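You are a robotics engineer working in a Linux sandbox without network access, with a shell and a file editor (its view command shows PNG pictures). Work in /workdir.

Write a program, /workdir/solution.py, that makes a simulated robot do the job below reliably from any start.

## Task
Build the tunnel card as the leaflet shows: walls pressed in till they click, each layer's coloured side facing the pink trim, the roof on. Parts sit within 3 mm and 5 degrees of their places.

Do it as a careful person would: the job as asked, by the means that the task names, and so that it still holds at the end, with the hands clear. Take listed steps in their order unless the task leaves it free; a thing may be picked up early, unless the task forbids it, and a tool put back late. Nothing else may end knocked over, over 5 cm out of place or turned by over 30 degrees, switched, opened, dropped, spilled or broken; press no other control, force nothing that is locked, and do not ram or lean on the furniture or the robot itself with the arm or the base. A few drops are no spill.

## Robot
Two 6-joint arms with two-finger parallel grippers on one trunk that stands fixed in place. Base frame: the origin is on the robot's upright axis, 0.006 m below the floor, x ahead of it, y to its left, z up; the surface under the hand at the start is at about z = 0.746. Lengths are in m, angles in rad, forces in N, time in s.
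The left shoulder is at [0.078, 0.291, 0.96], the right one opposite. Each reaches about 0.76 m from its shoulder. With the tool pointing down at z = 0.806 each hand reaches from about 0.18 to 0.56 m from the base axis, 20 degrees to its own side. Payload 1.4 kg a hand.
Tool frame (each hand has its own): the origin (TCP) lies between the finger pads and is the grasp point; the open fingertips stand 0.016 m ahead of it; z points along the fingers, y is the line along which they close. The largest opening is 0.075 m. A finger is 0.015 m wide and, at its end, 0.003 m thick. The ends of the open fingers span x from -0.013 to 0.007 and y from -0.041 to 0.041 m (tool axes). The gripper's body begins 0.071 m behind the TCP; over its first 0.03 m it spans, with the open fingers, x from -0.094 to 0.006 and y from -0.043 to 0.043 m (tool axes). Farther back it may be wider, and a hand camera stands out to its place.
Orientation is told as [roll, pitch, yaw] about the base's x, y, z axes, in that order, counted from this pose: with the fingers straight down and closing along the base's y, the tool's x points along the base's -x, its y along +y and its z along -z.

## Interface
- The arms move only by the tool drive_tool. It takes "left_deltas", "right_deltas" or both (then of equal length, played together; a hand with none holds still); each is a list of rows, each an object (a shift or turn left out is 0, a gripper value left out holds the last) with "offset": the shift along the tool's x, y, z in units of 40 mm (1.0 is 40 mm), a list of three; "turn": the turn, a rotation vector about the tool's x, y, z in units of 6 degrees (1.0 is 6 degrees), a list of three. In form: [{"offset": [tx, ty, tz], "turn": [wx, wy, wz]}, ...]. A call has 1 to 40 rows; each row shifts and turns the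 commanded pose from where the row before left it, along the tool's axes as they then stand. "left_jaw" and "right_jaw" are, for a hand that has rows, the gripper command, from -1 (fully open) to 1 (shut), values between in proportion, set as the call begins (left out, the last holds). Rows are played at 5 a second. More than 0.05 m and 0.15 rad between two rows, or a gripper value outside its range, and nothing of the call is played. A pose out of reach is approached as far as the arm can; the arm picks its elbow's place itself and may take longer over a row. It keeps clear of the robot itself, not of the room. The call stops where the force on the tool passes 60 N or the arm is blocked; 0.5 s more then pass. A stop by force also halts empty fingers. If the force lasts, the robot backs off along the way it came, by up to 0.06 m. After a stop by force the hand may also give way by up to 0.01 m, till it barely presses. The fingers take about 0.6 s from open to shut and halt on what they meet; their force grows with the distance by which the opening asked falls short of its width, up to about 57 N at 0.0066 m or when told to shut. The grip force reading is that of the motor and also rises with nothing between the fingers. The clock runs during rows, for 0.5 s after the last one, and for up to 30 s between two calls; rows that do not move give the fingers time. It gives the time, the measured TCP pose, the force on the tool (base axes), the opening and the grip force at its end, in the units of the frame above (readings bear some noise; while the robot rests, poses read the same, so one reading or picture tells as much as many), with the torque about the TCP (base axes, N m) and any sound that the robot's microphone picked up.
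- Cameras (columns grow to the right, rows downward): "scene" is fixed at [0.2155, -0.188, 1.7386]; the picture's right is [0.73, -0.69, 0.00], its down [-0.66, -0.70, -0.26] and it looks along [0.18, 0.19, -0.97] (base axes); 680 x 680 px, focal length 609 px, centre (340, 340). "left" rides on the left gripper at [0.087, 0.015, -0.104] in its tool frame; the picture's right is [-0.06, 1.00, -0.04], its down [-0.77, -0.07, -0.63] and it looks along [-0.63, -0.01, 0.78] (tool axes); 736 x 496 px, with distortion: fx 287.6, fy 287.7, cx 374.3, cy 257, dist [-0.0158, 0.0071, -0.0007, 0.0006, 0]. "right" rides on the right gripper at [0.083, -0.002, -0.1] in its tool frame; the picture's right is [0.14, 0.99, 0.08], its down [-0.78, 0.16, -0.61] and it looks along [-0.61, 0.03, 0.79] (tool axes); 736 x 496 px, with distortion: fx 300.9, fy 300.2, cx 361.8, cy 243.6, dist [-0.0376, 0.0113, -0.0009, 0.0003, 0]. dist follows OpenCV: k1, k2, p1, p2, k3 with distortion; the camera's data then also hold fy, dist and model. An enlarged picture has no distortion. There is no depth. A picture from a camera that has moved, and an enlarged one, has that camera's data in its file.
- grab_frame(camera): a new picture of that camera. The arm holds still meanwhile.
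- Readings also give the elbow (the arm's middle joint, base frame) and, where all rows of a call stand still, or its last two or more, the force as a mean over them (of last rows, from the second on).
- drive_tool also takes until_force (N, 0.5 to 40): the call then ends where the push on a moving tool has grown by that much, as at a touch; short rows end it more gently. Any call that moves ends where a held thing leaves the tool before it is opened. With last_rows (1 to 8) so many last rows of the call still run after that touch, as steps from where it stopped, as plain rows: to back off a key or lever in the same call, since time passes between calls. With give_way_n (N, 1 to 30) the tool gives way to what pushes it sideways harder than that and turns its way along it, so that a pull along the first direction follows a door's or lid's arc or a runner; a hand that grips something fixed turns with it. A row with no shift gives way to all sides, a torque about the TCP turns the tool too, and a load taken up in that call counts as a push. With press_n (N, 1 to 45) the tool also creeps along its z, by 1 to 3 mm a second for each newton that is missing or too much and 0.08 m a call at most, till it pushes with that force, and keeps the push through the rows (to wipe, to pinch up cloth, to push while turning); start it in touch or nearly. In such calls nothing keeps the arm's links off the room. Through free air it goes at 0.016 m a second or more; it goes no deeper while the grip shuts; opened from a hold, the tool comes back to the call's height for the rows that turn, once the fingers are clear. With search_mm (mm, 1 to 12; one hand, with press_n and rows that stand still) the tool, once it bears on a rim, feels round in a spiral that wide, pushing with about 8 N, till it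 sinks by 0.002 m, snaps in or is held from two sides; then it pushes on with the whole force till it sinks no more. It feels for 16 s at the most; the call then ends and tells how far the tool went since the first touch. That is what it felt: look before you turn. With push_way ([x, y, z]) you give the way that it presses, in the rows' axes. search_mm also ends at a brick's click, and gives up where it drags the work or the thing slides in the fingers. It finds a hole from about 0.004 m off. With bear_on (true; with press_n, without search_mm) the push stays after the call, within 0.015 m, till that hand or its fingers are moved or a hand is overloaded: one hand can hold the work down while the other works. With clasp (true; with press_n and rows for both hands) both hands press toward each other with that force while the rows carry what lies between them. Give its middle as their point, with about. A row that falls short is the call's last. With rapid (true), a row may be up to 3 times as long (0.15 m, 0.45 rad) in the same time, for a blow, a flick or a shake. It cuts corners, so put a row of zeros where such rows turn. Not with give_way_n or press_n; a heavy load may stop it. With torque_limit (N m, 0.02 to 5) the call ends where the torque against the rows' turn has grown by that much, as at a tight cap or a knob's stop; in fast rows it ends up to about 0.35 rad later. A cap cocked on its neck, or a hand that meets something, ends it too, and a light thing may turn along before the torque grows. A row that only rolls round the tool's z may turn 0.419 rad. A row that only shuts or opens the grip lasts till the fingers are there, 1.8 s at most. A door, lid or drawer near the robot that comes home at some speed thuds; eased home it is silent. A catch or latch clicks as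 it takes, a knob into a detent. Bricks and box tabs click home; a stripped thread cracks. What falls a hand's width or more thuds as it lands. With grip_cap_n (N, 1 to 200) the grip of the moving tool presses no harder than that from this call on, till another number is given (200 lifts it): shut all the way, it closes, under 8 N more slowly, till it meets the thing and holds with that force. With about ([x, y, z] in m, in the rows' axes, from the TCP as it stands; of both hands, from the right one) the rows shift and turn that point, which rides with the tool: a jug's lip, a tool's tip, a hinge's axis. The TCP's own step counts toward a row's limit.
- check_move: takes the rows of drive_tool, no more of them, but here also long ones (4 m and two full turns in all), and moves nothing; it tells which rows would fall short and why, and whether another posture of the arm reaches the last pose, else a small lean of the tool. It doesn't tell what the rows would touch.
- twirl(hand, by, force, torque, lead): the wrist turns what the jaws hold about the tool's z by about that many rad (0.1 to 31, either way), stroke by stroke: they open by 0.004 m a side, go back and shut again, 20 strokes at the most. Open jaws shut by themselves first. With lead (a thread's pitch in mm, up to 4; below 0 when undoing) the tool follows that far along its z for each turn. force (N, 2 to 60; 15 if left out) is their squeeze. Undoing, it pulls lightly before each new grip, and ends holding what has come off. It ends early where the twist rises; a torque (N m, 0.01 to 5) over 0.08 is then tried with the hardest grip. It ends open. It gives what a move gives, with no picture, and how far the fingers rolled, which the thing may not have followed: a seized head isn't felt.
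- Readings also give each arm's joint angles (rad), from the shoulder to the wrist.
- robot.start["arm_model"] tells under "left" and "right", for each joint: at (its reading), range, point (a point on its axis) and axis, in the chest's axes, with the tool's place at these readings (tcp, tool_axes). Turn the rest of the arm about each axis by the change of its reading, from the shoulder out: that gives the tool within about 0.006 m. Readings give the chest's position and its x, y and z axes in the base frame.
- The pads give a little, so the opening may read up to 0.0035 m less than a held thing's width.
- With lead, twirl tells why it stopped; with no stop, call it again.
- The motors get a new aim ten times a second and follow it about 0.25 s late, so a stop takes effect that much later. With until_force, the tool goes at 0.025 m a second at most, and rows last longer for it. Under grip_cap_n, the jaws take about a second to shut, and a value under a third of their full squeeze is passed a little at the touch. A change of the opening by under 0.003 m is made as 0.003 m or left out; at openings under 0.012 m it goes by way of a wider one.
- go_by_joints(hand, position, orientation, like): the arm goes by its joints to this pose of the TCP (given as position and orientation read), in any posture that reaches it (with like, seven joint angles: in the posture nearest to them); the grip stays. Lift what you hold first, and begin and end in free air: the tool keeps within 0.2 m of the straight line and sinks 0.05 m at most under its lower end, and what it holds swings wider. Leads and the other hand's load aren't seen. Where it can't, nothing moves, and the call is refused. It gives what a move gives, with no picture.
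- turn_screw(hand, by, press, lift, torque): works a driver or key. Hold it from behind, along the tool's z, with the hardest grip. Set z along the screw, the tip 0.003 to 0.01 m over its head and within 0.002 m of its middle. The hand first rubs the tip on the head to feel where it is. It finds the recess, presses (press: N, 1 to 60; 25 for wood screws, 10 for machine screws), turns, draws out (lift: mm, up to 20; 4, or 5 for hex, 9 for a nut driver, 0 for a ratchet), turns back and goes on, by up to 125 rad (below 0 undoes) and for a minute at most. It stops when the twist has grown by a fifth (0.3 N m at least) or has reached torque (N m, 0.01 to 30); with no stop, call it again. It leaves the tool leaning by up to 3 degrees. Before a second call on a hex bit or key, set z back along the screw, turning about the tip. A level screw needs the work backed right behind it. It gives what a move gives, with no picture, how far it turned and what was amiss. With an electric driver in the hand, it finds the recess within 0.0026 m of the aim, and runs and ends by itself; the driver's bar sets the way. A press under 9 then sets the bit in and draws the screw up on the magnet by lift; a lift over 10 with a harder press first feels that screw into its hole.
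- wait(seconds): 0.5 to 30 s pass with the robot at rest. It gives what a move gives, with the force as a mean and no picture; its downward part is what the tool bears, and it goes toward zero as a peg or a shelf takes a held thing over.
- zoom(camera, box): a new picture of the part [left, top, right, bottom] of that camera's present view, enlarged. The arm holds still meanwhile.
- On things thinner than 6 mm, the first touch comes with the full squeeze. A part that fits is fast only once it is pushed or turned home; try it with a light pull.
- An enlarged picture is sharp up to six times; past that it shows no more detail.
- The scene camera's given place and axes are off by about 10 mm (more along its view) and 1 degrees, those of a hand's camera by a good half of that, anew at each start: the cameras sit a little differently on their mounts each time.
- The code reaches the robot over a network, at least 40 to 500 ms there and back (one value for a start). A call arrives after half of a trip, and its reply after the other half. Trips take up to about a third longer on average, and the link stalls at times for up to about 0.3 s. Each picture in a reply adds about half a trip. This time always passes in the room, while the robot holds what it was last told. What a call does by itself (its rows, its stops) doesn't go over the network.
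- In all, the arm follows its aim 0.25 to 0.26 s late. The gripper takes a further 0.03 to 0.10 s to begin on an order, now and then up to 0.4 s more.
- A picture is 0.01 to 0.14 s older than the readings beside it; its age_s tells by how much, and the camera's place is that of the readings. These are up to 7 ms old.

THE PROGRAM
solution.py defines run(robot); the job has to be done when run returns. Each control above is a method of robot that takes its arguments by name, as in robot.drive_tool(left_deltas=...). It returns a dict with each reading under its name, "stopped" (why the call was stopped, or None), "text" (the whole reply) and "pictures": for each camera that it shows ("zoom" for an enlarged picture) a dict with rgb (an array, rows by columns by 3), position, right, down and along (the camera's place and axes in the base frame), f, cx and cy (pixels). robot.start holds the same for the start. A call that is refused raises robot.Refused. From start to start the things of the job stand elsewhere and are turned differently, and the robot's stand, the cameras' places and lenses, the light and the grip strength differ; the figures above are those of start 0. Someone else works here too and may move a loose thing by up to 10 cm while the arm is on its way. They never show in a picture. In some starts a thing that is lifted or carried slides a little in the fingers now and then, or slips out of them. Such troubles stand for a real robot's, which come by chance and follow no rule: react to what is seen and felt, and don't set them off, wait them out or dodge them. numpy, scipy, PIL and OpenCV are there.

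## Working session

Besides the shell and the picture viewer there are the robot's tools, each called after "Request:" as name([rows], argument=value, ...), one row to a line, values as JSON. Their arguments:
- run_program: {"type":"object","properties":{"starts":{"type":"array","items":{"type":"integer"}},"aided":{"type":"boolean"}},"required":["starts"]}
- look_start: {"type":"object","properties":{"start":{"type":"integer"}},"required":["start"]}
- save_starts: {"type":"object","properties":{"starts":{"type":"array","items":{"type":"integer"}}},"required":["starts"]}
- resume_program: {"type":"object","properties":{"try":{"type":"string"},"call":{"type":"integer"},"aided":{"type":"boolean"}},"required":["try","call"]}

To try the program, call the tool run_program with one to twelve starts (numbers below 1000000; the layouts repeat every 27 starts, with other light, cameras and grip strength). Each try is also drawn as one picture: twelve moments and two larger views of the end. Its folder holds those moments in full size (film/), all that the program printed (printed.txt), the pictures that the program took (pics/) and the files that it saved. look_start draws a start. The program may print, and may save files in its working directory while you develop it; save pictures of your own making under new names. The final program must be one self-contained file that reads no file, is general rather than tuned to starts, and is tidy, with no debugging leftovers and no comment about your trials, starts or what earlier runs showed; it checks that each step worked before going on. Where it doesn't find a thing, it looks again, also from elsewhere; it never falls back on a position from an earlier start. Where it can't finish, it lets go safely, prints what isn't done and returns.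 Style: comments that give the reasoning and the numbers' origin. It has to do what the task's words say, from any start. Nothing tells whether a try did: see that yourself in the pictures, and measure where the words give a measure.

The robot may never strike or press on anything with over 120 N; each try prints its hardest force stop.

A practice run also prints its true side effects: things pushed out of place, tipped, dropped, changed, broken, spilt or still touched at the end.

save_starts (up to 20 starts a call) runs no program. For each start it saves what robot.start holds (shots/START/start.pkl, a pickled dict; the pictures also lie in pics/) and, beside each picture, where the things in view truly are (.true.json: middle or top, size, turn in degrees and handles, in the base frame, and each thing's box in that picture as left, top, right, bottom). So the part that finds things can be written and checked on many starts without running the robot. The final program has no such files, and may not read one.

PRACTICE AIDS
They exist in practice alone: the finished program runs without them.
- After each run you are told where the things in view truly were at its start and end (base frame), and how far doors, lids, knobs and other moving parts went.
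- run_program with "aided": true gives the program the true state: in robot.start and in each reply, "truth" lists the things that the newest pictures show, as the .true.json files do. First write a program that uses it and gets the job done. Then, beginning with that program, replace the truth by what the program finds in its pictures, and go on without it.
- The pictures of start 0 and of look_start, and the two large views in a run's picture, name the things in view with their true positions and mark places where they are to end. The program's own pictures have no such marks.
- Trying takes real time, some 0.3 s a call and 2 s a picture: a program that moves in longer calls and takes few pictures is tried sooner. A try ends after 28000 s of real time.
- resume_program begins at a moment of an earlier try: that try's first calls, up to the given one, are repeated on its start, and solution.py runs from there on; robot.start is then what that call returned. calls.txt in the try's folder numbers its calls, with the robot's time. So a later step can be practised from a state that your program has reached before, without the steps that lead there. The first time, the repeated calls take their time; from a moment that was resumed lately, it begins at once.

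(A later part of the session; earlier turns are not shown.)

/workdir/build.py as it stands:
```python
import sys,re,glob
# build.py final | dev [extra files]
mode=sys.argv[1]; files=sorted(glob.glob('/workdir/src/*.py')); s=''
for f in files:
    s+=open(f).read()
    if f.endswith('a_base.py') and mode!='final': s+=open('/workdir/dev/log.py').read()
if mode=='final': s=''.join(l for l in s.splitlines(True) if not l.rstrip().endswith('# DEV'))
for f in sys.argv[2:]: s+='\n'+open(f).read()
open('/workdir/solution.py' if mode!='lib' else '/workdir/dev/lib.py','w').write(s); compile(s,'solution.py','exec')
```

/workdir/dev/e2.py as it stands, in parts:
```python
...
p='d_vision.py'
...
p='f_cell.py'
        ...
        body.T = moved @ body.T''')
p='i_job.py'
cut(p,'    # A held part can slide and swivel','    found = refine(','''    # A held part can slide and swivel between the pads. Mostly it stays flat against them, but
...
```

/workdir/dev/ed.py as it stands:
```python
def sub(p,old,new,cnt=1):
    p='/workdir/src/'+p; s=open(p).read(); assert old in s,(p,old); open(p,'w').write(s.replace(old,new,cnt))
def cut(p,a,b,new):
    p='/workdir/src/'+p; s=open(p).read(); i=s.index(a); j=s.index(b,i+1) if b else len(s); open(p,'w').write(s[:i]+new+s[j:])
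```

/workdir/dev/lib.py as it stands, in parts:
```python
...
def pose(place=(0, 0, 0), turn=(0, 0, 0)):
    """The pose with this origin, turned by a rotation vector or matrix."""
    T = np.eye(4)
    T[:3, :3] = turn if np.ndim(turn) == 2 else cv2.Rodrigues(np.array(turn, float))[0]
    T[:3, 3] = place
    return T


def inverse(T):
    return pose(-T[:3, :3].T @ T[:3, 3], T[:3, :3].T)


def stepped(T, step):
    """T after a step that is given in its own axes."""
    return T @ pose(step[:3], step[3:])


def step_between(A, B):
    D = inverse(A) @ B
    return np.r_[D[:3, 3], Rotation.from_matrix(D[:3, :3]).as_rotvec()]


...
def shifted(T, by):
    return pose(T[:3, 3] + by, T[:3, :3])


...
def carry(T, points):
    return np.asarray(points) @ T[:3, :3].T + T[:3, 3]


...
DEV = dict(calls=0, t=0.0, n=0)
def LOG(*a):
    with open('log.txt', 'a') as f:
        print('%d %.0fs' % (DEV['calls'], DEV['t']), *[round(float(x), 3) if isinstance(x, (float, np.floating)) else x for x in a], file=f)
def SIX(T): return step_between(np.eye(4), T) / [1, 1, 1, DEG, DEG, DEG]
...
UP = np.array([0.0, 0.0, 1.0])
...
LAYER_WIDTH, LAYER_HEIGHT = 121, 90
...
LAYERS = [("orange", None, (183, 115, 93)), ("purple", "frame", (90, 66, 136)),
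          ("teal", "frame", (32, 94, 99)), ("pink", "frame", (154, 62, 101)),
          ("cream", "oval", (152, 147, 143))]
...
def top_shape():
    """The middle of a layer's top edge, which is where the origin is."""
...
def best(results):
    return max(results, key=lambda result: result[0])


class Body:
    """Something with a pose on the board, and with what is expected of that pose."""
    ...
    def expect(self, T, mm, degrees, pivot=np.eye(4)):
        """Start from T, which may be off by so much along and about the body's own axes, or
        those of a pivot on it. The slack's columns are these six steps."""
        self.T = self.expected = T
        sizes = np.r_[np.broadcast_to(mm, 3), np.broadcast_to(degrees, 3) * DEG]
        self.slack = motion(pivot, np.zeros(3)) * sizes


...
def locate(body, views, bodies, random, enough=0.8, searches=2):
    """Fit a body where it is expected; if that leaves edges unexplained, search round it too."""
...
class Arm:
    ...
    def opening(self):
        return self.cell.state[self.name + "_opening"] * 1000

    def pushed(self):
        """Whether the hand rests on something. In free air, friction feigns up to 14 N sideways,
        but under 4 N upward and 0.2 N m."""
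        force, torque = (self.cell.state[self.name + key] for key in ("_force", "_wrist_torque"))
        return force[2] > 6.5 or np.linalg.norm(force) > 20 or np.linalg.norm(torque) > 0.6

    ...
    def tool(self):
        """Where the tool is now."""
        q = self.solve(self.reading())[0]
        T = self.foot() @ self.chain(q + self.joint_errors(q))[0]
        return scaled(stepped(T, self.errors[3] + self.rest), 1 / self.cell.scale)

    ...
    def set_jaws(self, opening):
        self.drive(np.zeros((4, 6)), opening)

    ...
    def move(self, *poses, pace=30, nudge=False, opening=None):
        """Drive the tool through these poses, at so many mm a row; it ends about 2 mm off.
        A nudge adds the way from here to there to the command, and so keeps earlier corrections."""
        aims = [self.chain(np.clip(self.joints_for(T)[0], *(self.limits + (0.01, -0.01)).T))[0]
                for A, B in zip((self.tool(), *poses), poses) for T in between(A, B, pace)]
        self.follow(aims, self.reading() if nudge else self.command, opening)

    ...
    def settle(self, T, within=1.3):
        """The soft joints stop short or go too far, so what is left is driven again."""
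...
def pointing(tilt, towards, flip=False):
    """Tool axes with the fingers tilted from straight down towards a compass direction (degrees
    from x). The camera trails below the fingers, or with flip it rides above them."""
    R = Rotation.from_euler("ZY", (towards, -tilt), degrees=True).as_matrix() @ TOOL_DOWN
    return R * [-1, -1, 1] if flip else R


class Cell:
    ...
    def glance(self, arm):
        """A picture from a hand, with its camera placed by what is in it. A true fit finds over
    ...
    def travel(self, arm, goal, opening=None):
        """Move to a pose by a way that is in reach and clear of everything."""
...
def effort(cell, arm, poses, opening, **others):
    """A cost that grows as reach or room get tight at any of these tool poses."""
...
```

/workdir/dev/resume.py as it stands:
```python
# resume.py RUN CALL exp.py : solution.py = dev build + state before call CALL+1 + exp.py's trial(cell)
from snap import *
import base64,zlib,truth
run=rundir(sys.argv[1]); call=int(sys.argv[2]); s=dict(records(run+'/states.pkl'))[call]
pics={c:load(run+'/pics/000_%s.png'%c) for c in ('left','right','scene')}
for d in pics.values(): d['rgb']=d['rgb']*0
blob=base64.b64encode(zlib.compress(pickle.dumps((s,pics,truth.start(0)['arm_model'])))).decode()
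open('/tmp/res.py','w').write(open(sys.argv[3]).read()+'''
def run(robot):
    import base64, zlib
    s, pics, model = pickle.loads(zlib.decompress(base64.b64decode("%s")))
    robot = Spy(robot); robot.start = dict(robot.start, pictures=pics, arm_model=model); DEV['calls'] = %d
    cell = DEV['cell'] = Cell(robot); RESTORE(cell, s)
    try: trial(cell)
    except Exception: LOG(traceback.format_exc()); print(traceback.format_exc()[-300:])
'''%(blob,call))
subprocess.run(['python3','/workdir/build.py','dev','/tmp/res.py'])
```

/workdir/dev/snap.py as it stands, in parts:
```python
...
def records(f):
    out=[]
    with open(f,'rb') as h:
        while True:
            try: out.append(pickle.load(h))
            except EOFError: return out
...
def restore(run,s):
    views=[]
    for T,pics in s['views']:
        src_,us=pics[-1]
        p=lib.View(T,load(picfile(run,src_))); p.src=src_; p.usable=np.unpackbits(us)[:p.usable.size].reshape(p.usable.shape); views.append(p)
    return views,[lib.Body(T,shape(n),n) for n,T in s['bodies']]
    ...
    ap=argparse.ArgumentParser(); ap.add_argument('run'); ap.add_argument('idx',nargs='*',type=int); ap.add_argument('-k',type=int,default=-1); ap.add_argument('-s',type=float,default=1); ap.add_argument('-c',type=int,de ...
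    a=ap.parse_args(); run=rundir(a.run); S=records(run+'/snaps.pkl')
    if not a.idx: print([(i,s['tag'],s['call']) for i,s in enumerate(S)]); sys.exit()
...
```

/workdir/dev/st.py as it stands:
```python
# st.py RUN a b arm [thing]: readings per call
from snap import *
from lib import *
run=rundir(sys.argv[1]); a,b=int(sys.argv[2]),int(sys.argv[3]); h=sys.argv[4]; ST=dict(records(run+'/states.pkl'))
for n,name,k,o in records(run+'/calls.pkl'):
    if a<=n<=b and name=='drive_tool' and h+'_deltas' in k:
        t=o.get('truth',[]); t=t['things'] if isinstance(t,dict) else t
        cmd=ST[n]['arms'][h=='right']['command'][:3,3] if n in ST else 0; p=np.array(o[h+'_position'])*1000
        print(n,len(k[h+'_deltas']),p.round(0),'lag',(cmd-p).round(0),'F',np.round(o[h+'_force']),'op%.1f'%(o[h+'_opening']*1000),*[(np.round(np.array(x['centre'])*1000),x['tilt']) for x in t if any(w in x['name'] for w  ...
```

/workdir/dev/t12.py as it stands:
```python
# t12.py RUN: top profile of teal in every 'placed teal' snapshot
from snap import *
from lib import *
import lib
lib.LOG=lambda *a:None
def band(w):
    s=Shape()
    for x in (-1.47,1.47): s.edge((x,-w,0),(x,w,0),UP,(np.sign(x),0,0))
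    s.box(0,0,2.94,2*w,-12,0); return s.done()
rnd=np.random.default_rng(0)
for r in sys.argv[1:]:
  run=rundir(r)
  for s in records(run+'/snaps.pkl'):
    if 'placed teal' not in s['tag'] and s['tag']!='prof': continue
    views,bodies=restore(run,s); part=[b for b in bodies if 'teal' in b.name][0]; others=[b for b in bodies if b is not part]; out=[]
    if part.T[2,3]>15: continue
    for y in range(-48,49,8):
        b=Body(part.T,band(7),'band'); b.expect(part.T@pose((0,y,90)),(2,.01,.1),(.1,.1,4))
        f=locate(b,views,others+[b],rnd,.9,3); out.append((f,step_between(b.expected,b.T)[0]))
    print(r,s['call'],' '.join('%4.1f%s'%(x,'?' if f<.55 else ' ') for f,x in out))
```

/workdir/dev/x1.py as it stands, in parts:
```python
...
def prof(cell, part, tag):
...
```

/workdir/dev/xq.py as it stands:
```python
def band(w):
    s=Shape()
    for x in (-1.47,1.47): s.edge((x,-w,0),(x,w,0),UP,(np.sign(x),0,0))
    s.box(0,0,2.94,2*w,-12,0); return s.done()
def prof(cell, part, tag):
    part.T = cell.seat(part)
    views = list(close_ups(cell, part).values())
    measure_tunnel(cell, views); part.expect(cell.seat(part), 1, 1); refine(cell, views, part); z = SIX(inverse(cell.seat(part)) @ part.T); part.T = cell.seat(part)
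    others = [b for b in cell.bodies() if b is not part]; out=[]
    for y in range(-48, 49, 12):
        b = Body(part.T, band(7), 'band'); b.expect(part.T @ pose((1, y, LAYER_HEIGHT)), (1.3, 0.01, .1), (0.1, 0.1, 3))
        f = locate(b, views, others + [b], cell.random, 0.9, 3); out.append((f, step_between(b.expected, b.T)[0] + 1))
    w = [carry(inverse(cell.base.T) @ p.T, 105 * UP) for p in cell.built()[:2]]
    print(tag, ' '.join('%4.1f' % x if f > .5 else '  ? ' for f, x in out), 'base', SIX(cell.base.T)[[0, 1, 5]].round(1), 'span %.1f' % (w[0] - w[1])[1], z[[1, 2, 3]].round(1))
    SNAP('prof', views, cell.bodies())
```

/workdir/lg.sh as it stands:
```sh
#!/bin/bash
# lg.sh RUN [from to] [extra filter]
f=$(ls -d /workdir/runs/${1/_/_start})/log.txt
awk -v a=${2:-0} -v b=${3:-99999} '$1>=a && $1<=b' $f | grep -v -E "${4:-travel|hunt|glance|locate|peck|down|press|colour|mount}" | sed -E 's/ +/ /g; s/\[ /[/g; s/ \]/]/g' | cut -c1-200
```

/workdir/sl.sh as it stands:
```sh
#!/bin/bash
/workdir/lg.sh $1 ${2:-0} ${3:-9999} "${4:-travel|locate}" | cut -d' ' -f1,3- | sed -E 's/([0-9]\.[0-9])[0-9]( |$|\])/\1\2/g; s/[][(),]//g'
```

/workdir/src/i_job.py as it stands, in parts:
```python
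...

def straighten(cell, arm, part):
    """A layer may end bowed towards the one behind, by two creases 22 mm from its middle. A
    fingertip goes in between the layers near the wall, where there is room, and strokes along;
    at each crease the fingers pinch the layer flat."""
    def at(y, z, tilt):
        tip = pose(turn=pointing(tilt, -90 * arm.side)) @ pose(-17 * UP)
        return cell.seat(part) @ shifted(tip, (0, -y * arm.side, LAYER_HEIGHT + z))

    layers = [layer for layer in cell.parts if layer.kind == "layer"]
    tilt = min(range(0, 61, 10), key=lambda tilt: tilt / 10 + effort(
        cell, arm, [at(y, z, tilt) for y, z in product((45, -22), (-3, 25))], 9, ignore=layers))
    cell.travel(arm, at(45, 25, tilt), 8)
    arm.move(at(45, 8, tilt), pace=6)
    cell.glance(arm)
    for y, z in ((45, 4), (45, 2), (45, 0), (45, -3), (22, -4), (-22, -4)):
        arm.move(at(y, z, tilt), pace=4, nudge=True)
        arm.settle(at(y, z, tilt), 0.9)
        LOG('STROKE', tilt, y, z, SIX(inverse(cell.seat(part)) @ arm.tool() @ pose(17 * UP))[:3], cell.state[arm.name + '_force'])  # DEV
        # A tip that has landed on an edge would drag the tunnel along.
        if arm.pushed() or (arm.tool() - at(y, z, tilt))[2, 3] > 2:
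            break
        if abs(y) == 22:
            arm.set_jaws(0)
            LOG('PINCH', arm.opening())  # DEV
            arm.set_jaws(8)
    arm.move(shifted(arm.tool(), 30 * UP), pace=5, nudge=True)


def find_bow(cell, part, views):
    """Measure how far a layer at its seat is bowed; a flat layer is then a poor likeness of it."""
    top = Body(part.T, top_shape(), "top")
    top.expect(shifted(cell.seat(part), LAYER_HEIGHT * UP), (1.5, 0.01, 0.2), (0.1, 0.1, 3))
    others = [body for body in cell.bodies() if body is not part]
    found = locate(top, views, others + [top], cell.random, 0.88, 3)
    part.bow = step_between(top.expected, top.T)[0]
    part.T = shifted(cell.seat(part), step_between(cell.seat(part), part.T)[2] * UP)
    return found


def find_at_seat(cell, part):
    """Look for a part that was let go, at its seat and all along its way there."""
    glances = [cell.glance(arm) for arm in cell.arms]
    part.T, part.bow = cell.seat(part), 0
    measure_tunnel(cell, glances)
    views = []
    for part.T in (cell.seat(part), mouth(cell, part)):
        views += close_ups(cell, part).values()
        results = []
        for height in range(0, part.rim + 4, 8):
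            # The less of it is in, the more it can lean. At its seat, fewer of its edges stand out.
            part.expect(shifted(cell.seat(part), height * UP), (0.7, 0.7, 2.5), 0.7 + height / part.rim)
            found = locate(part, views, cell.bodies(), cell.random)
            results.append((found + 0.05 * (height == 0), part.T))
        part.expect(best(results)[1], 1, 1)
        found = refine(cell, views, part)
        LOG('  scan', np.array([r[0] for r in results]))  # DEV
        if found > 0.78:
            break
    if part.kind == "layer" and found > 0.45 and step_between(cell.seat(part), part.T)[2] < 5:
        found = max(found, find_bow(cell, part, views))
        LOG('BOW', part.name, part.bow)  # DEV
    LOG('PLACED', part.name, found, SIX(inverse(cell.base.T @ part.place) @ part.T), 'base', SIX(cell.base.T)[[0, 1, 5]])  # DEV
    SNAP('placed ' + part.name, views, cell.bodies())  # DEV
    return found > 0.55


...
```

Request:
resume_program(try="runs/047_start78", call=267, aided=true)

```text
start 78: the program ran to its end; ended at 405 s after 31 calls; force stops 0; side effects: none; picture: runs/049_start78/film.png
truly, at the start (base frame, m): orange sky layer middle [0.414, -0.203, 0.8], turned -93.0 degrees; purple hill layer middle [0.602, 0.166, 0.792], turned -93.0 degrees; teal tree layer middle [0.428, 0.174, 0.795], turned -93.0 degrees; pink tulip layer middle [0.5, -0.207, 0.799], turned -93.0 degrees; cream window layer middle [0.511, 0.17, 0.801], turned -93.0 degrees; tunnel card roof middle [0.596, -0.242, 0.769], turned -139.0 degrees; white grooved wall middle [0.538, 0.292, 0.807], turned 87.0 degrees; white grooved wall middle [0.462, -0.301, 0.807], turned -87.0 degrees; tunnel card base middle [0.506,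 -0.019, 0.761], turned -93.0 degrees; blue project board middle [0.504, -0.018, 0.76], turned -93.0 degrees
truly, at the end (base frame, m): orange sky layer middle [0.507, -0.019, 0.812], turned -92.0 degrees; purple hill layer middle [0.498, -0.018, 0.804], turned -92.0 degrees; teal tree layer middle [0.489, -0.018, 0.807], turned -92.0 degrees; pink tulip layer middle [0.487, -0.205, 0.799], turned -90.0 degrees; cream window layer middle [0.478, 0.172, 0.801], turned -90.0 degrees; tunnel card roof middle [0.584, -0.235, 0.769], turned -136.0 degrees; white grooved wall middle [0.49, 0.044, 0.811], turned 88.0 degrees; white grooved wall middle [0.486, -0.081, 0.811], turned -92.0 degrees; tunnel card base middle [0.48, -0.018, 0.761], turned -92.0 degrees; blue project board middle [0.481, -0.017, 0.76], turned -90.0 degrees; tunnel card leaflet middle [0.775, 0.02, 0.88], turned -92.0 degrees
start   1.4  1.7  2.1  2.3  2.3  2.3  2.2  1.7  0.9 base [ 0.3 -1.5 -1.4] span 126.0 [-0.5  0.7  1.4]
stroke  0.6  1.0  1.6  1.9  2.0   ?   2.1  1.4  0.7 base [ 0.1 -1.5 -1.4] span 126.3 [0.2 1.4 0.4]
pull 2  0.7  1.2  1.8  2.0  2.1   ?    ?   1.3  0.5 base [-0.1 -1.5 -1.3] span 126.2 [-0.1  1.6  0.3]
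pull 3  0.6  1.0  1.5  1.7  1.8   ?    ?   1.1  0.4 base [-0.3 -1.6 -1.2] span 126.3 [0.1 1.4 0.5]
back    0.6  1.1  1.5  1.7  1.8   ?    ?   1.1  0.4 base [-0.4 -1.6 -1.2] span 126.2 [0.1 1.4 0.5]
pinch   0.7  1.3  2.0  2.1  1.8   ?    ?   1.1  0.8 base [-2.9 -1.4 -2. ] span 126.3 [0.3 0.5 2.1]
open    0.6  1.1  1.6  1.9  2.0   ?    ?   1.7  1.0 base [-3.1 -1.4 -2. ] span 126.2 [0.6 2.1 0.7]
away    0.6  1.1  1.7  2.0  2.2  2.4  2.3  1.4  0.5 base [-3.2 -1.5 -1.9] span 126.0 [-0.   2.   0.3]
```

```bash
cd /workdir/dev && grep -h heard ../runs/047_start78/log.txt | cut -c1-100; grep -c "pop" ../runs/0{39,47}_*/log.txt | grep -v ':0'; cat xq.py > x1.py; cat >> x1.py <<'E'
def trial(cell):
    part = next(p for p in cell.parts if not p.placed); arm = part.arm
    def at(y, z, tilt=30, x=0):
        tip = pose(turn=pointing(tilt, -90 * arm.side)) @ pose(-17 * UP)
        return seat @ shifted(tip, (x - 5, -y * arm.side, LAYER_HEIGHT + z))
    prof(cell, part, 'start ')
    seat = cell.seat(part)
    cell.travel(arm, at(47, 25), 18)
    arm.move(at(47, 8), pace=6); cell.glance(arm)
    for y, z in ((47, 4), (47, 2), (47, 0), (47, -3)):
        arm.move(at(y, z), pace=4, nudge=True); arm.settle(at(y, z), 0.9)
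        LOG('STROKE', y, z, SIX(inverse(cell.seat(part)) @ arm.tool() @ pose(17 * UP))[:3], cell.state[arm.name + '_force'])
    arm.move(at(30, -3, x=-1), at(0, -3, x=-2), pace=4, nudge=True)
    prof(cell, part, 'stroke')
    arm.move(at(0, -3, x=-4), pace=4, nudge=True)
    prof(cell, part, 'pull 4')
    arm.move(at(0, -3, x=-7), pace=4, nudge=True)
    prof(cell, part, 'pull 7')
    arm.set_jaws(14)
    prof(cell, part, 'jaw 14')
    arm.set_jaws(10)
    prof(cell, part, 'jaw 10')
    arm.move(shifted(arm.tool(), 30 * UP), pace=5, nudge=True)
    prof(cell, part, 'away  ')
E
python3 resume.py 047_78 306 x1.py
```

```text
73 100s   TEXT ['heard: snap'] None
114 157s   TEXT ['heard: snap'] None
329 469s   TEXT ['heard: pop'] None
330 472s   TEXT ['heard: snap'] None
../runs/047_start78/log.txt:1
```

Request:
resume_program(try="runs/047_start78", call=306, aided=true)

```text
start 78: the program ran to its end; ended at 481 s after 28 calls; force stops 0; side effects: the hand isn't clear of tunnel wall0; picture: runs/050_start78/film.png
truly, at the start (base frame, m): orange sky layer middle [0.414, -0.203, 0.8], turned -93.0 degrees; purple hill layer middle [0.602, 0.166, 0.792], turned -93.0 degrees; teal tree layer middle [0.428, 0.174, 0.795], turned -93.0 degrees; pink tulip layer middle [0.5, -0.207, 0.799], turned -93.0 degrees; cream window layer middle [0.511, 0.17, 0.801], turned -93.0 degrees; tunnel card roof middle [0.596, -0.242, 0.769], turned -139.0 degrees; white grooved wall middle [0.538, 0.292, 0.807], turned 87.0 degrees; white grooved wall middle [0.462, -0.301, 0.807], turned -87.0 degrees; tunnel card base middle [0.506, -0.019, 0.761], turned -93.0 degrees; blue project board middle [0.504, -0.018, 0.76], turned -93.0 degrees
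truly, at the end (base frame, m): orange sky layer middle [0.492, -0.08, 0.812], turned -89.0 degrees; purple hill layer middle [0.483, -0.08, 0.804], turned -89.0 degrees; teal tree layer middle [0.473, -0.08, 0.807], turned -90.0 degrees; pink tulip layer middle [0.487, -0.218, 0.799], turned -90.0 degrees; cream window layer middle [0.478, 0.171, 0.801], turned -90.0 degrees; tunnel card roof middle [0.584, -0.236, 0.769], turned -136.0 degrees; white grooved wall middle [0.473, -0.018, 0.811], turned 91.0 degrees; white grooved wall middle [0.474, -0.143, 0.811], turned -89.0 degrees; tunnel card base middle [0.465, -0.08, 0.761], turned -89.0 degrees; blue project board middle [0.481, -0.017, 0.76], turned -90.0 degrees; tunnel card leaflet middle [0.775, 0.02, 0.88], turned -92.0 degrees
start   0.9  1.8  2.8  3.4  3.5  3.7  3.5  2.2  1.0 base [-7.1 -4.2  1.4] span 125.9 [ 0.5  0.6 -0.2]
stroke  1.4  2.0  3.1  3.7  4.0  4.3  4.3   ?    ?  base [  3.1 -27.1   0.9] span 125.7 [ 0.5  0.9 -0.1]
pull 4   ?   2.4  3.7  4.7  5.1  5.3   ?    ?    ?  base [  2.3 -43.1  -0.2] span 125.6 [ 0.9  1.8 -0.1]
pull 7   ?    ?   1.4 -0.8  6.2  0.2 -0.1   ?    ?  base [  2.3 -44.5  -0.3] span 125.3 [1.6 2.1 0. ]
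jaw 14   ?  -0.4  7.8  0.9  1.2  1.4   ?    ?    ?  base [  1.6 -45.6  -0.6] span 124.8 [ 1.7  1.1 -0.5]
jaw 10  2.3  3.3  3.3  0.8  1.1  1.2   ?    ?    ?  base [  1.1 -46.7  -0.7] span 125.5 [ 1.1  2.  -0.5]
away     ?    ?    ?    ?    ?    ?    ?    ?   0.9 base [-17.4 -63.6   0.2] span 125.8 [ 2.7  2.  -2.1]
```

```bash
cd /workdir/dev && ../sl.sh 050_78 0 999 'locate|hunt|scan' | head -20; python3 st.py 050_78 267 332 right teal base | sed -E 's/\(array|[][(),]//g; s/ +/ /g'; python3 snap.py 050_78 1 2 -raw -s 0.8
```

```text
308 travel right 24 0 -3.1 34.2 141.6
311 glance right 0.934 0.3 1.0 0.3 -0.0 0.1 -0.1 0.993
312 STROKE 47 4 -5.5 47.1 93.9 -8.2 -3.5 -0.6
314 STROKE 47 2 -5.8 47.8 93.5 3.9 3.2 6.9
315 STROKE 47 0 -5.8 47.8 92.5 3.2 1.6 8.9
316 STROKE 47 -3 -5.5 48.1 90.9 2.9 2.1 15.0
323 TEXT 'heard: pop' None
332 TEXT 'heard: snap' None
309 3 477. 31. 905. lag 0. -2. -2. F -8. -5. -2. op17.6 484. -20. 807. 0 476. -21. 761. 0
310 5 477. 30. 888. lag 0. -1. -3. F 0. -1. 1. op17.6 484. -20. 807. 0 476. -21. 761. 0
312 3 478. 29. 880. lag 1. -1. -3. F -8. -4. -1. op17.6 484. -20. 807. 0 476. -21. 761. 0
313 2 478. 29. 880. lag 1. -1. -4. F 5. 4. 6. op17.6 484. -20. 807. 0 476. -21. 761. 0
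314 2 477. 30. 880. lag 2. -2. -5. F 4. 3. 7. op17.6 484. -20. 807. 0 476. -21. 761. 0
315 2 477. 30. 879. lag 3. -3. -8. F 3. 2. 9. op17.6 484. -20. 807. 1 476. -20. 761. 0
316 3 478. 30. 878. lag 3. -4. -12. F 3. 2. 15. op17.3 484. -20. 807. 1 477. -20. 761. 0
317 14 487. 0. 877. lag -6. -23. -15. F 2. 7. 8. op17.6 494. -43. 807. 1 486. -43. 761. 0
320 9 485. -15. 876. lag -16. -28. -18. F -4. 1. 10. op17.9 494. -59. 807. 1 486. -59. 761. 0
323 5 484. -17. 875. lag -28. -33. -20. F 3. 6. 14. op17.9 494. -61. 806. 1 485. -61. 761. 0
326 4 484. -18. 875. lag -28. -33. -21. F 2. 4. 13. op14.1 493. -62. 806. 0 484. -62. 761. 0
329 4 484. -18. 875. lag -29. -32. -21. F 2. 4. 15. op10.6 491. -63. 807. 1 482. -63. 761. 0
332 8 459. -44. 886. lag 1. -2. -2. F -8. -4. -1. op10.2 473. -80. 807. 0 465. -80. 761. 0
```

View /workdir/m.png

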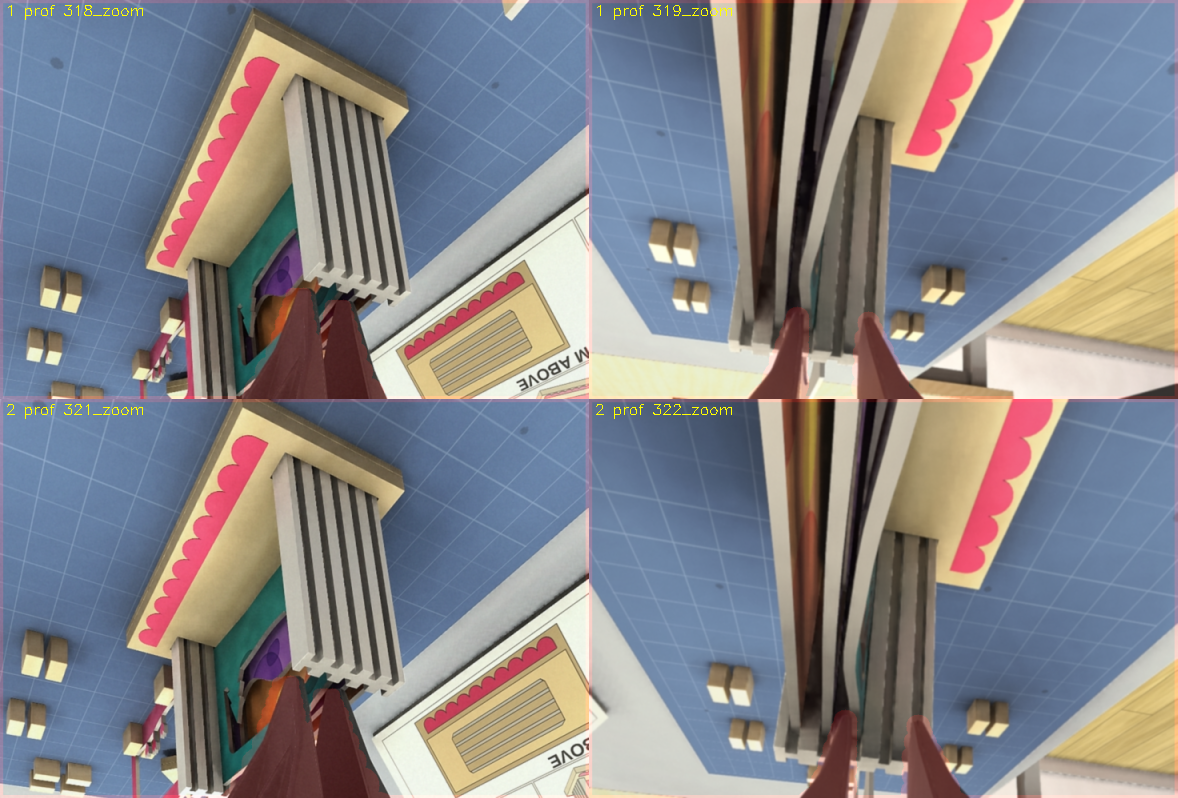

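```bash
cd /workdir/dev; cat > e.py <<'E'
from ed import *
cut('i_job.py','def straighten(','def find_bow','''def straighten(cell, arm, part):
    """A layer may end bowed towards its neighbour. One fingertip goes in between the two near the
    far wall, where there is room, strokes towards the middle and draws the bow out."""
    def at(x, y, z, tilt):
        """The tool pose that has the lowest corner of that finger's pad at this place."""
        tip = pose(turn=pointing(tilt, -90 * arm.side)) @ pose((5, 0, -16.5))
        place = np.sign(part.bow) * (x - arm.opening() / 2), -y * arm.side, LAYER_HEIGHT + z
        return cell.seat(part) @ shifted(tip, place)

    arm.set_jaws(14)
    gap = 3.5 + 0.2 * abs(part.bow)
    stroke = [(gap, 43, -3.5), (3, 25, -3.5), (1, 15, -3.5), (-3, 15, -3.5), (-2, 15, 25)]
    layers = [layer for layer in cell.parts if layer.kind == "layer"]
    cost, tilt = min((effort(cell, arm, [at(*place, tilt) for place in stroke + [(gap, 43, 20)]],
                             14, ignore=layers) + tilt / 10, tilt) for tilt in range(0, 41, 5))
    LOG('STRAIGHTEN', cost, tilt)  # DEV
    cell.travel(arm, at(gap, 43, 20, tilt))
    arm.move(at(gap, 43, 7, tilt), pace=6)
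    cell.glance(arm)
    arm.settle(at(gap, 43, 3, tilt), 0.7)
    for z in (1.5, 0, -1.5, -3.5):
        arm.move(at(gap, 43, z, tilt), nudge=True)
        LOG('STROKE', z, (arm.tool() - at(gap, 43, z, tilt))[:3, 3], cell.state[arm.name + '_force'])  # DEV
        # A tip that has landed on an edge would drag the tunnel along.
        if arm.pushed() or (arm.tool() - at(gap, 43, z, tilt))[2, 3] > 2:
            return arm.move(at(gap, 43, 20, tilt), pace=5)
    arm.move(*(at(*place, tilt) for place in stroke), pace=2.5, nudge=True)


''')
E
python3 e.py; cat xq.py > x1.py; cat >> x1.py <<'E'
def trial(cell):
    part = next(p for p in cell.parts if not p.placed); part.bow = 3.5
    for _ in range(3):
        straighten(cell, part.arm, part)
        find_at_seat(cell, part)
        print('bow', round(part.bow, 1), SIX(cell.base.T)[[0, 1, 5]].round(1))
E
python3 resume.py 047_78 306 x1.py
```

```text
(no output)
```

Request:
resume_program(try="runs/047_start78", call=306, aided=true)

```text
start 78: the program ran to its end; ended at 483 s after 43 calls; force stops 0; side effects: the hand isn't clear of tunnel wall0; picture: runs/051_start78/film.png
truly, at the start (base frame, m): orange sky layer middle [0.414, -0.203, 0.8], turned -93.0 degrees; purple hill layer middle [0.602, 0.166, 0.792], turned -93.0 degrees; teal tree layer middle [0.428, 0.174, 0.795], turned -93.0 degrees; pink tulip layer middle [0.5, -0.207, 0.799], turned -93.0 degrees; cream window layer middle [0.511, 0.17, 0.801], turned -93.0 degrees; tunnel card roof middle [0.596, -0.242, 0.769], turned -139.0 degrees; white grooved wall middle [0.538, 0.292, 0.807], turned 87.0 degrees; white grooved wall middle [0.462, -0.301, 0.807], turned -87.0 degrees; tunnel card base middle [0.506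, -0.019, 0.761], turned -93.0 degrees; blue project board middle [0.504, -0.018, 0.76], turned -93.0 degrees
truly, at the end (base frame, m): orange sky layer middle [0.504, -0.019, 0.812], turned -89.0 degrees; purple hill layer middle [0.495, -0.019, 0.804], turned -89.0 degrees; teal tree layer middle [0.486, -0.019, 0.807], turned -90.0 degrees; pink tulip layer middle [0.487, -0.205, 0.799], turned -90.0 degrees; cream window layer middle [0.478, 0.172, 0.801], turned -90.0 degrees; tunnel card roof middle [0.585, -0.235, 0.769], turned -136.0 degrees; white grooved wall middle [0.484, 0.043, 0.811], turned 91.0 degrees; white grooved wall middle [0.486, -0.082, 0.811], turned -89.0 degrees; tunnel card base middle [0.477, -0.02, 0.761], turned -89.0 degrees; blue project board middle [0.481, -0.017, 0.76], turned -90.0 degrees; tunnel card leaflet middle [0.775, 0.02, 0.88], turned -92.0 degrees
bow 0 [-7.1 -4.   1.4]
bow 0 [-6.6 -3.5  1.2]
bow 0 [-6.4 -3.2  1.1]
```

```bash
cd /workdir/dev && ../sl.sh 051_78 0 999 'travel|locate|glance|scan|BOW'; OMP_NUM_THREADS=1 python3 t12.py 051_78
```

```text
307 STRAIGHTEN 4.932 30
313 STROKE 1.5 0.7 1.4 3.4 -7.2 -4.3 5.8
320 PLACED teal layer 0.392 1.8 0.6 3.4 1.3 1.0 -0.2 base -7.0 -4.0 1.3
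321 STRAIGHTEN 4.997 30
328 STROKE 1.5 -1.2 0.6 2.8 1.5 -0.4 13.9
335 PLACED teal layer 0.437 0.2 -0. 4.7 0.1 2.2 0.1 base -6.5 -3.4 1.1
336 STRAIGHTEN 4.994 30
342 STROKE 1.5 0.2 0.4 3.1 -4.0 -4.0 9.7
349 PLACED teal layer 0.431 2.8 -0.6 94.2 3. 0.6 2.4 base -6.4 -3.1 1.1
```

```bash
cd /workdir/dev && ../sl.sh 051_78 314 320 'travel|locate'; python3 snap.py 051_78 0 -s 0.8
```

```text
315 glance left 0.891 0.3 -0.9 0.4 -0.0 -0.0 0.0 0.993
316 glance right 0.927 0.1 0.3 -0.0 -0.0 -0.0 -0.0 0.993
318 scan 0.3 0.4 0.3 0.4 0.3 0.3 0.3 0.3 0.3 0.2 0.4 0.4 0.4
320 scan 0.4 0.3 0.4 0.3 0.3 0.3 0.3 0.3 0.2 0.3 0.3 0.3 0.3
320 PLACED teal layer 0.392 1.8 0.6 3.4 1.3 1.0 -0.2 base -7.0 -4.0 1.3
```

View /workdir/m.png

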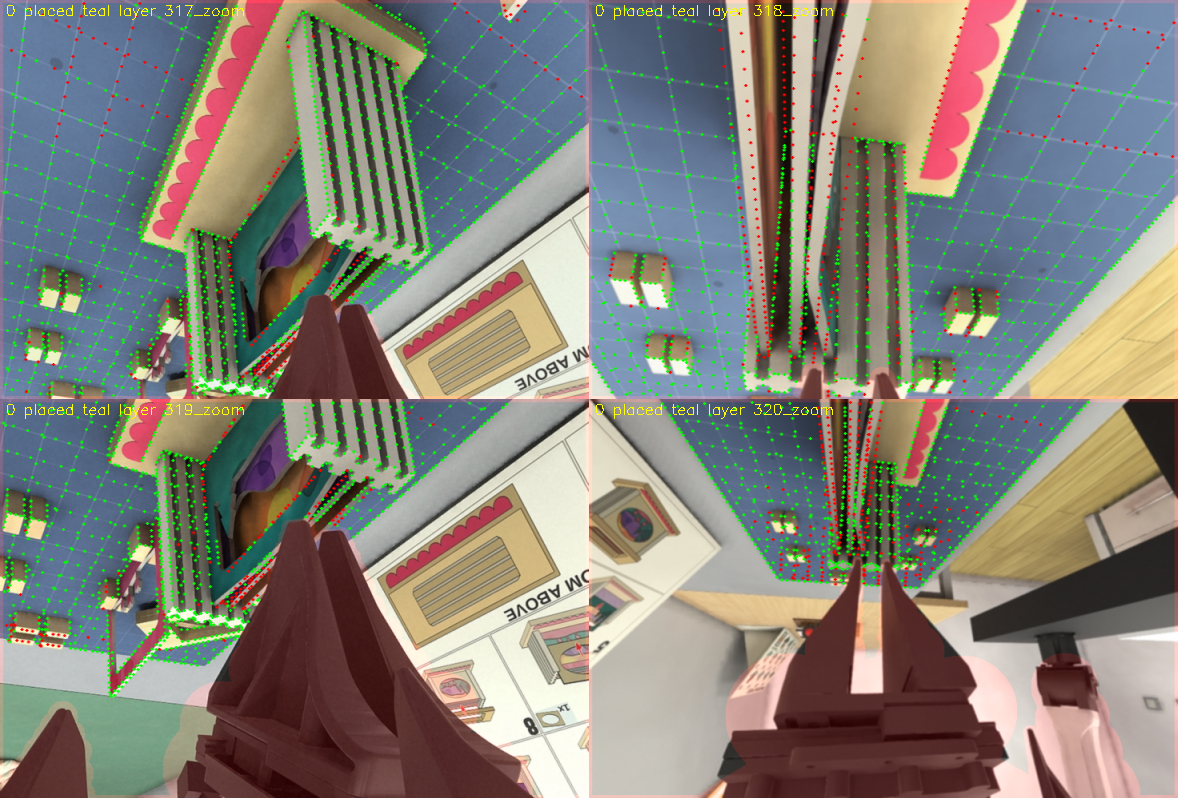

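```bash
cd /workdir/dev && cat > t13.py <<'E'
from snap import *
from lib import *
import lib,re
lib.LOG=lambda *a:None
rnd=np.random.default_rng(0); seated=[]; stuck=[]
for run in sorted(glob.glob('/workdir/runs/047_*')+glob.glob('/workdir/runs/051_*')+glob.glob('/workdir/runs/039_*')):
  for s in records(run+'/snaps.pkl'):
    if not ('placed' in s['tag'] and 'layer' in s['tag']): continue
    B=dict(s['bodies']); name=s['tag'][7:]; h=B[name][2,3]-12
    if h<1 and 'teal' not in name and rnd.random()<.7: continue
    views,bodies=restore(run,s); part=[b for b in bodies if b.name==name][0]; others=[b for b in bodies if b is not part]
    g_=[l[0] for l in LAYERS].index(name.split()[0]); base=B['base']; T=base@pose((10+9.8*(2-g_),0,12))
    l,r=(carry(inverse(base)@B[w+' wall'],105*UP) for w in('left','right')); x,y=(l+r)[:2]/2-(10,0); seat=stepped(T,(x,y,0,0,0,(r[0]-l[0])/126))
    top=Body(T,top_shape(),'top'); top.expect(shifted(seat,90*UP),(1.5,.01,.2),(.1,.1,3))
    f=locate(top,views,others+[top],rnd,.88,3); st=step_between(top.expected,top.T)
    (seated if h<1 or '051' in run else stuck).append((round(f,2),round(h,1),round(st[0],1),round(st[2],1),run[-11:].replace('start',''),s['call']))
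f=lambda L:' | '.join(' '.join(map(str,x)) for x in L)
print(len(seated),f(sorted(seated)[:14])); print(len(stuck),f(sorted(stuck)[::-1][:14])); print(f([x for x in seated if '051' in x[4]]))
E
OMP_NUM_THREADS=1 python3 t13.py
```

```text
60 0.78 -0.0 0.7 0.0 047_80 261 | 0.81 -0.1 -0.2 -0.0 047_70 191 | 0.84 0.2 -0.4 0.0 039_25 217 | 0.85 0.1 1.1 0.0 047_76 313 | 0.85 94.2 6.3 0.3 051_78 349 | 0.88 -0.4 2.3 0.0 047_78 267 | 0.88 -0.1 -0.0 0.1 039_37 228 | 0.88 0.2 -0.1 0.2 039_46 218 | 0.89 -0.1 0.1 0.0 039_25 291 | 0.89 -0.0 0.2 0.1 039_40 227 | 0.89 0.2 0.4 0.2 039_43 141 | 0.89 0.2 1.0 0.3 047_65 212 | 0.9 -0.2 0.3 0.0 047_68 411 | 0.9 -0.1 2.0 0.0 047_76 295
35 0.94 7.5 3.7 0.1 039_23 275 | 0.94 4.1 4.6 0.1 039_23 334 | 0.94 4.1 4.6 0.1 039_23 328 | 0.94 3.9 4.6 0.1 039_23 302 | 0.94 3.8 4.6 0.1 039_23 315 | 0.94 3.0 3.7 0.1 039_23 269 | 0.94 2.7 3.4 0.1 039_26 224 | 0.94 2.7 3.4 0.1 039_26 218 | 0.94 2.5 3.1 0.1 039_41 346 | 0.94 2.4 3.1 0.1 039_41 352 | 0.94 2.3 3.0 0.1 039_41 320 | 0.94 2.3 3.0 0.1 039_41 314 | 0.94 1.9 2.5 0.1 039_41 255 | 0.94 1.9 2.5 0.1 039_41 249
0.91 3.3 6.1 0.2 051_78 320 | 0.91 4.6 6.5 0.2 051_78 335 | 0.85 94.2 6.3 0.3 051_78 349
```

```bash
cd /workdir/dev && cat > e.py <<'E'
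from ed import *
sub('i_job.py','pose((5, 0, -16.5))','pose((-5.3, 0, -16.3))')
cut('i_job.py','def find_bow(','def find_at_seat','''def find_bow(cell, part, views):
    """Look for the middle of a layer's top edge at the height of its seat. Gives the share of
    edges found and how far the layer is bowed."""
    top, results = Body(part.T, top_shape(), "top"), []
    bodies = [body for body in cell.bodies() if body is not part] + [top]
    for x in (0, 1.5, -1.5, 3, -3):
        top.expect(cell.seat(part) @ pose((x, 0, LAYER_HEIGHT)), (0.5, 0.01, 0.2), (0.1, 0.1, 2))
        results.append((locate(top, views, bodies, cell.random), step_between(cell.seat(part), top.T)[0]))
    return best(results)


''')
sub('i_job.py','''    if part.kind == "layer" and found > 0.45 and step_between(cell.seat(part), part.T)[2] < 5:
        found = max(found, find_bow(cell, part, views))
        LOG('BOW', part.name, part.bow)  # DEV
''','''    # A bowed layer matches a flat one badly, or one that stands a little too high.
    if part.kind == "layer" and (found < 0.55 or step_between(cell.seat(part), part.T)[2] < 8):
        share, bow = find_bow(cell, part, views)
        LOG('BOW', part.name, bow, share)  # DEV
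        if share > 0.8:
            found, part.bow, part.T = share, bow, cell.seat(part)
''')
E
python3 e.py; python3 - <<'E'
s=open('t13.py').read()
a=s.index("    top=Body(T"); b=s.index("    (seated if")
s=s[:a]+'''    c=type('C',(),dict(bodies=lambda s:bodies,seat=lambda s,p:seat,random=rnd))()
    f,x=find_bow(c,part,views); st=[x,0,0]
'''+s[b:]
s=s.replace("round(st[2],1),","").replace("sorted(stuck)[::-1][:14]","sorted(stuck)[::-1][12:]").replace("[:14]","[:6]")
open('t13.py','w').write(s)
E
OMP_NUM_THREADS=1 python3 t13.py; python3 resume.py 047_78 306 x1.py
```

```text
63 0.46 94.2 3.4 051_78 349 | 0.52 3.3 3.2 051_78 320 | 0.52 4.6 3.6 051_78 335 | 0.78 -0.4 -0.7 039_26 143 | 0.78 -0.1 0.4 047_65 243 | 0.8 -0.1 -0.2 047_74 132
35 0.94 1.9 2.2 039_41 255 | 0.94 1.9 2.2 039_41 249 | 0.94 1.7 1.6 039_41 288 | 0.94 1.7 1.6 039_41 282 | 0.93 2.4 3.2 047_78 288 | 0.92 2.6 3.2 039_41 367 | 0.75 58.3 0.7 039_39 200 | 0.65 89.5 -0.8 039_23 230 | 0.64 89.7 5.7 047_80 171 | 0.64 53.0 -4.0 039_41 221 | 0.62 66.9 -0.1 039_40 259 | 0.61 49.9 1.2 047_54 269 | 0.6 16.2 -1.6 039_22 244 | 0.59 3.1 6.4 047_78 336 | 0.56 83.5 -0.7 039_23 217 | 0.52 69.3 1.2 047_74 205 | 0.47 33.1 0.5 047_65 200 | 0.46 69.8 3.2 047_74 180 | 0.46 51.5 1.1 047_54 226 | 0.44 31.2 2.3 039_46 207 | 0.38 70.2 -1.1 047_74 166 | 0.37 49.5 1.4 039_24 260 | 0.34 9.4 -2.8 047_78 349Traceback (most recent call last):
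  File "/workdir/dev/t13.py", line 18, in <module>
    print(len(seated),f(sorted(seated)[:6])); print(len(stuck),f(sorted(stuck)[::-1][12:])); print(f([x for x in seated if '051' in x[4]]))
                                                                                                                           ^^^^^^^^^^^^^
TypeError: argument of type 'int' is not iterable
```

Request:
resume_program(try="runs/047_start78", call=306, aided=true)

```text
start 78: the program ran to its end; ended at 504 s after 53 calls; force stops 0; side effects: the hand isn't clear of tunnel wall0; picture: runs/052_start78/film.png
truly, at the start (base frame, m): orange sky layer middle [0.414, -0.203, 0.8], turned -93.0 degrees; purple hill layer middle [0.602, 0.166, 0.792], turned -93.0 degrees; teal tree layer middle [0.428, 0.174, 0.795], turned -93.0 degrees; pink tulip layer middle [0.5, -0.207, 0.799], turned -93.0 degrees; cream window layer middle [0.511, 0.17, 0.801], turned -93.0 degrees; tunnel card roof middle [0.596, -0.242, 0.769], turned -139.0 degrees; white grooved wall middle [0.538, 0.292, 0.807], turned 87.0 degrees; white grooved wall middle [0.462, -0.301, 0.807], turned -87.0 degrees; tunnel card base middle [0.506, -0.019, 0.761], turned -93.0 degrees; blue project board middle [0.504, -0.018, 0.76], turned -93.0 degrees
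truly, at the end (base frame, m): orange sky layer middle [0.494, -0.025, 0.812], turned -85.0 degrees; purple hill layer middle [0.484, -0.025, 0.804], turned -85.0 degrees; teal tree layer middle [0.474, -0.025, 0.807], turned -86.0 degrees; pink tulip layer middle [0.487, -0.205, 0.799], turned -90.0 degrees; cream window layer middle [0.478, 0.172, 0.801], turned -90.0 degrees; tunnel card roof middle [0.584, -0.235, 0.769], turned -136.0 degrees; white grooved wall middle [0.47, 0.037, 0.811], turned 94.0 degrees; white grooved wall middle [0.48, -0.088, 0.811], turned -86.0 degrees; tunnel card base middle [0.467, -0.026, 0.761], turned -85.0 degrees; blue project board middle [0.481, -0.017, 0.76], turned -90.0 degrees; tunnel card leaflet middle [0.775, 0.02, 0.88], turned -92.0 degrees
bow 2.2 [-12.5  -7.3   3.1]
bow 2.8 [-16.8  -9.8   4.4]
bow 2.7 [-16.7  -9.7   4.4]
```

```bash
cd /workdir/dev && ../sl.sh 052_78 0 999 'travel|locate|glance|scan|PLACED'; OMP_NUM_THREADS=1 python3 t12.py 052_78
```

```text
307 STRAIGHTEN 6.617 40
313 STROKE 1.5 0.0 -0.1 0.1 -4.1 -2.5 -0.5
314 STROKE 0 0.0 0.3 0.6 -0.1 0.1 2.5
315 STROKE -1.5 -0.3 -0.0 -1.4 0.0 1.0 0.3
316 STROKE -3.5 -1.1 0.7 0.6 -3.4 -2.0 0.9
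323 BOW teal layer 2.152 0.931
324 STRAIGHTEN 6.533 40
331 STROKE 1.5 -1.1 -1.1 -1.9 -0.8 0.4 -1.0
332 STROKE 0 -0.0 0.3 0.2 -3.6 -1.6 -0.9
333 STROKE -1.5 0.2 0.5 1.7 0.1 -0.1 0.3
334 STROKE -3.5 1.1 -0.4 -0.8 1.1 0.4 0.8
341 BOW teal layer 2.796 0.928
342 STRAIGHTEN 6.512 40
350 STROKE 1.5 -0.2 -0.3 -0.8 1.5 0.4 -1.5
351 STROKE 0 -0.4 0.1 1.2 6.7 3.2 -0.3
352 STROKE -1.5 0.1 0.7 2.2 -0.3 0.1 -0.6
359 BOW teal layer 2.738 0.934
052_78 323  0.7   1.1   1.4   1.8   2.1   2.1   2.2   2.2   2.3   2.1   1.6   1.0   0.4 
052_78 341  0.8   1.2   1.7   2.2   2.6   2.7   2.8   2.9   3.0   2.8   2.1   1.4   0.7 
052_78 359  1.6   1.7   1.8   2.2   2.6   2.7   2.7   2.8   2.9   2.7   2.0   1.3   0.6 
```

```bash
cd /workdir/dev && cat xq.py > x1.py; cat >> x1.py <<'E'
def trial(cell):
    part = next(p for p in cell.parts if not p.placed); arm = part.arm
    def at(x, y, z, tilt=30):
        tip = pose(turn=pointing(tilt, -90 * arm.side)) @ pose((-5.3, 0, -16.3))
        return seat @ shifted(tip, (x - arm.opening() / 2, -y * arm.side, LAYER_HEIGHT + z))
    arm.set_jaws(14)
    prof(cell, part, 'start ')
    for _ in range(2):
        seat = cell.seat(part)
        cell.travel(arm, at(4.2, 43, 20)); arm.move(at(4.2, 43, 7), pace=6); cell.glance(arm); arm.settle(at(4.2, 43, 3), .7)
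        for z in (1.5, 0, -1.5, -3.5):
            arm.move(at(4.2, 43, z), nudge=True)
            if arm.pushed(): return print('landed')
        arm.move(at(3, 25, -3.5), at(2, 10, -3.5), pace=2.5, nudge=True)
        prof(cell, part, 'stroke')
        for x in (-1, -5, -2.5):
            arm.move(at(x, 10, -3.5), pace=2, nudge=True)
            prof(cell, part, 'x %4.1f' % x)
        arm.move(at(x, 10, 25), pace=3, nudge=True)
        prof(cell, part, 'away  ')
E
python3 resume.py 047_78 306 x1.py
```

```text
(no output)
```

Request:
resume_program(try="runs/047_start78", call=306, aided=true)

```text
start 78: the program ran to its end; ended at 493 s after 53 calls; force stops 0; side effects: none; picture: runs/053_start78/film.png
truly, at the start (base frame, m): orange sky layer middle [0.414, -0.203, 0.8], turned -93.0 degrees; purple hill layer middle [0.602, 0.166, 0.792], turned -93.0 degrees; teal tree layer middle [0.428, 0.174, 0.795], turned -93.0 degrees; pink tulip layer middle [0.5, -0.207, 0.799], turned -93.0 degrees; cream window layer middle [0.511, 0.17, 0.801], turned -93.0 degrees; tunnel card roof middle [0.596, -0.242, 0.769], turned -139.0 degrees; white grooved wall middle [0.538, 0.292, 0.807], turned 87.0 degrees; white grooved wall middle [0.462, -0.301, 0.807], turned -87.0 degrees; tunnel card base middle [0.506, -0.019, 0.761], turned -93.0 degrees; blue project board middle [0.504, -0.018, 0.76], turned -93.0 degrees
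truly, at the end (base frame, m): orange sky layer middle [0.497, -0.023, 0.812], turned -87.0 degrees; purple hill layer middle [0.488, -0.024, 0.804], turned -87.0 degrees; teal tree layer middle [0.478, -0.024, 0.807], turned -87.0 degrees; pink tulip layer middle [0.487, -0.205, 0.799], turned -90.0 degrees; cream window layer middle [0.478, 0.172, 0.801], turned -90.0 degrees; tunnel card roof middle [0.584, -0.235, 0.769], turned -136.0 degrees; white grooved wall middle [0.475, 0.038, 0.811], turned 93.0 degrees; white grooved wall middle [0.482, -0.086, 0.811], turned -87.0 degrees; tunnel card base middle [0.47, -0.024, 0.761], turned -87.0 degrees; blue project board middle [0.481, -0.017, 0.76], turned -90.0 degrees; tunnel card leaflet middle [0.775, 0.02, 0.88], turned -92.0 degrees
start   0.9  1.8  2.8  3.4  3.5  3.8  3.5  2.2  1.0 base [-7.1 -4.2  1.4] span 126.0 [ 0.6  0.5 -0.1]
stroke  0.8  1.5  2.3  2.6   ?    ?   2.3  1.7  0.8 base [-10.   -6.6   2.2] span 126.1 [-0.4  0.1  0.3]
x -1.0  0.8  1.3  2.0  2.2  2.3   ?   2.3  1.4  0.6 base [-10.2  -6.6   2.3] span 126.1 [-0.3  0.8 -0.2]
x -5.0  0.8  1.3   ?    ?    ?    ?    ?   1.4  0.8 base [-11.2  -6.7   2.7] span 126.2 [ 0.  -0.1 -0.1]
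x -2.5  0.9  1.8  1.8  0.7  0.2   ?   2.5  2.3  1.3 base [-11.3  -6.8   2.7] span 126.1 [0.5 1.7 0.5]
away    0.9  1.8  2.6  3.1  3.2  3.4  3.2  2.0  1.2 base [-11.4  -6.9   2.7] span 126.1 [ 0.3  0.5 -0.5]
stroke  0.7  1.2  1.8  2.1  2.1   ?   1.9  1.3  0.6 base [-12.3  -7.6   3. ] span 126.2 [-0.1  0.4 -0.2]
x -1.0  0.8  1.3  0.9   ?    ?    ?    ?   1.6  0.9 base [-12.9  -7.9   3.2] span 126.2 [ 0.1  0.1 -0.4]
x -5.0  0.7  1.2  6.6  1.0  9.6  9.6   ?   1.5  0.9 base [-13.   -7.9   3.2] span 126.1 [0.1 0.8 0.2]
x -2.5  0.9  1.6   ?    ?  -1.0   ?    ?   2.0  1.1 base [-13.   -7.9   3.2] span 126.1 [ 0.5  1.1 -0.2]
away    0.9  1.6  2.5  3.0  3.2  3.3  3.1  1.9  1.0 base [-13.   -8.    3.2] span 126.1 [ 0.3  0.3 -0.6]
```

```bash
cd /workdir/dev && python3 snap.py 053_78 1 3 5 -raw -s 0.75
```

```text
(no output)
```

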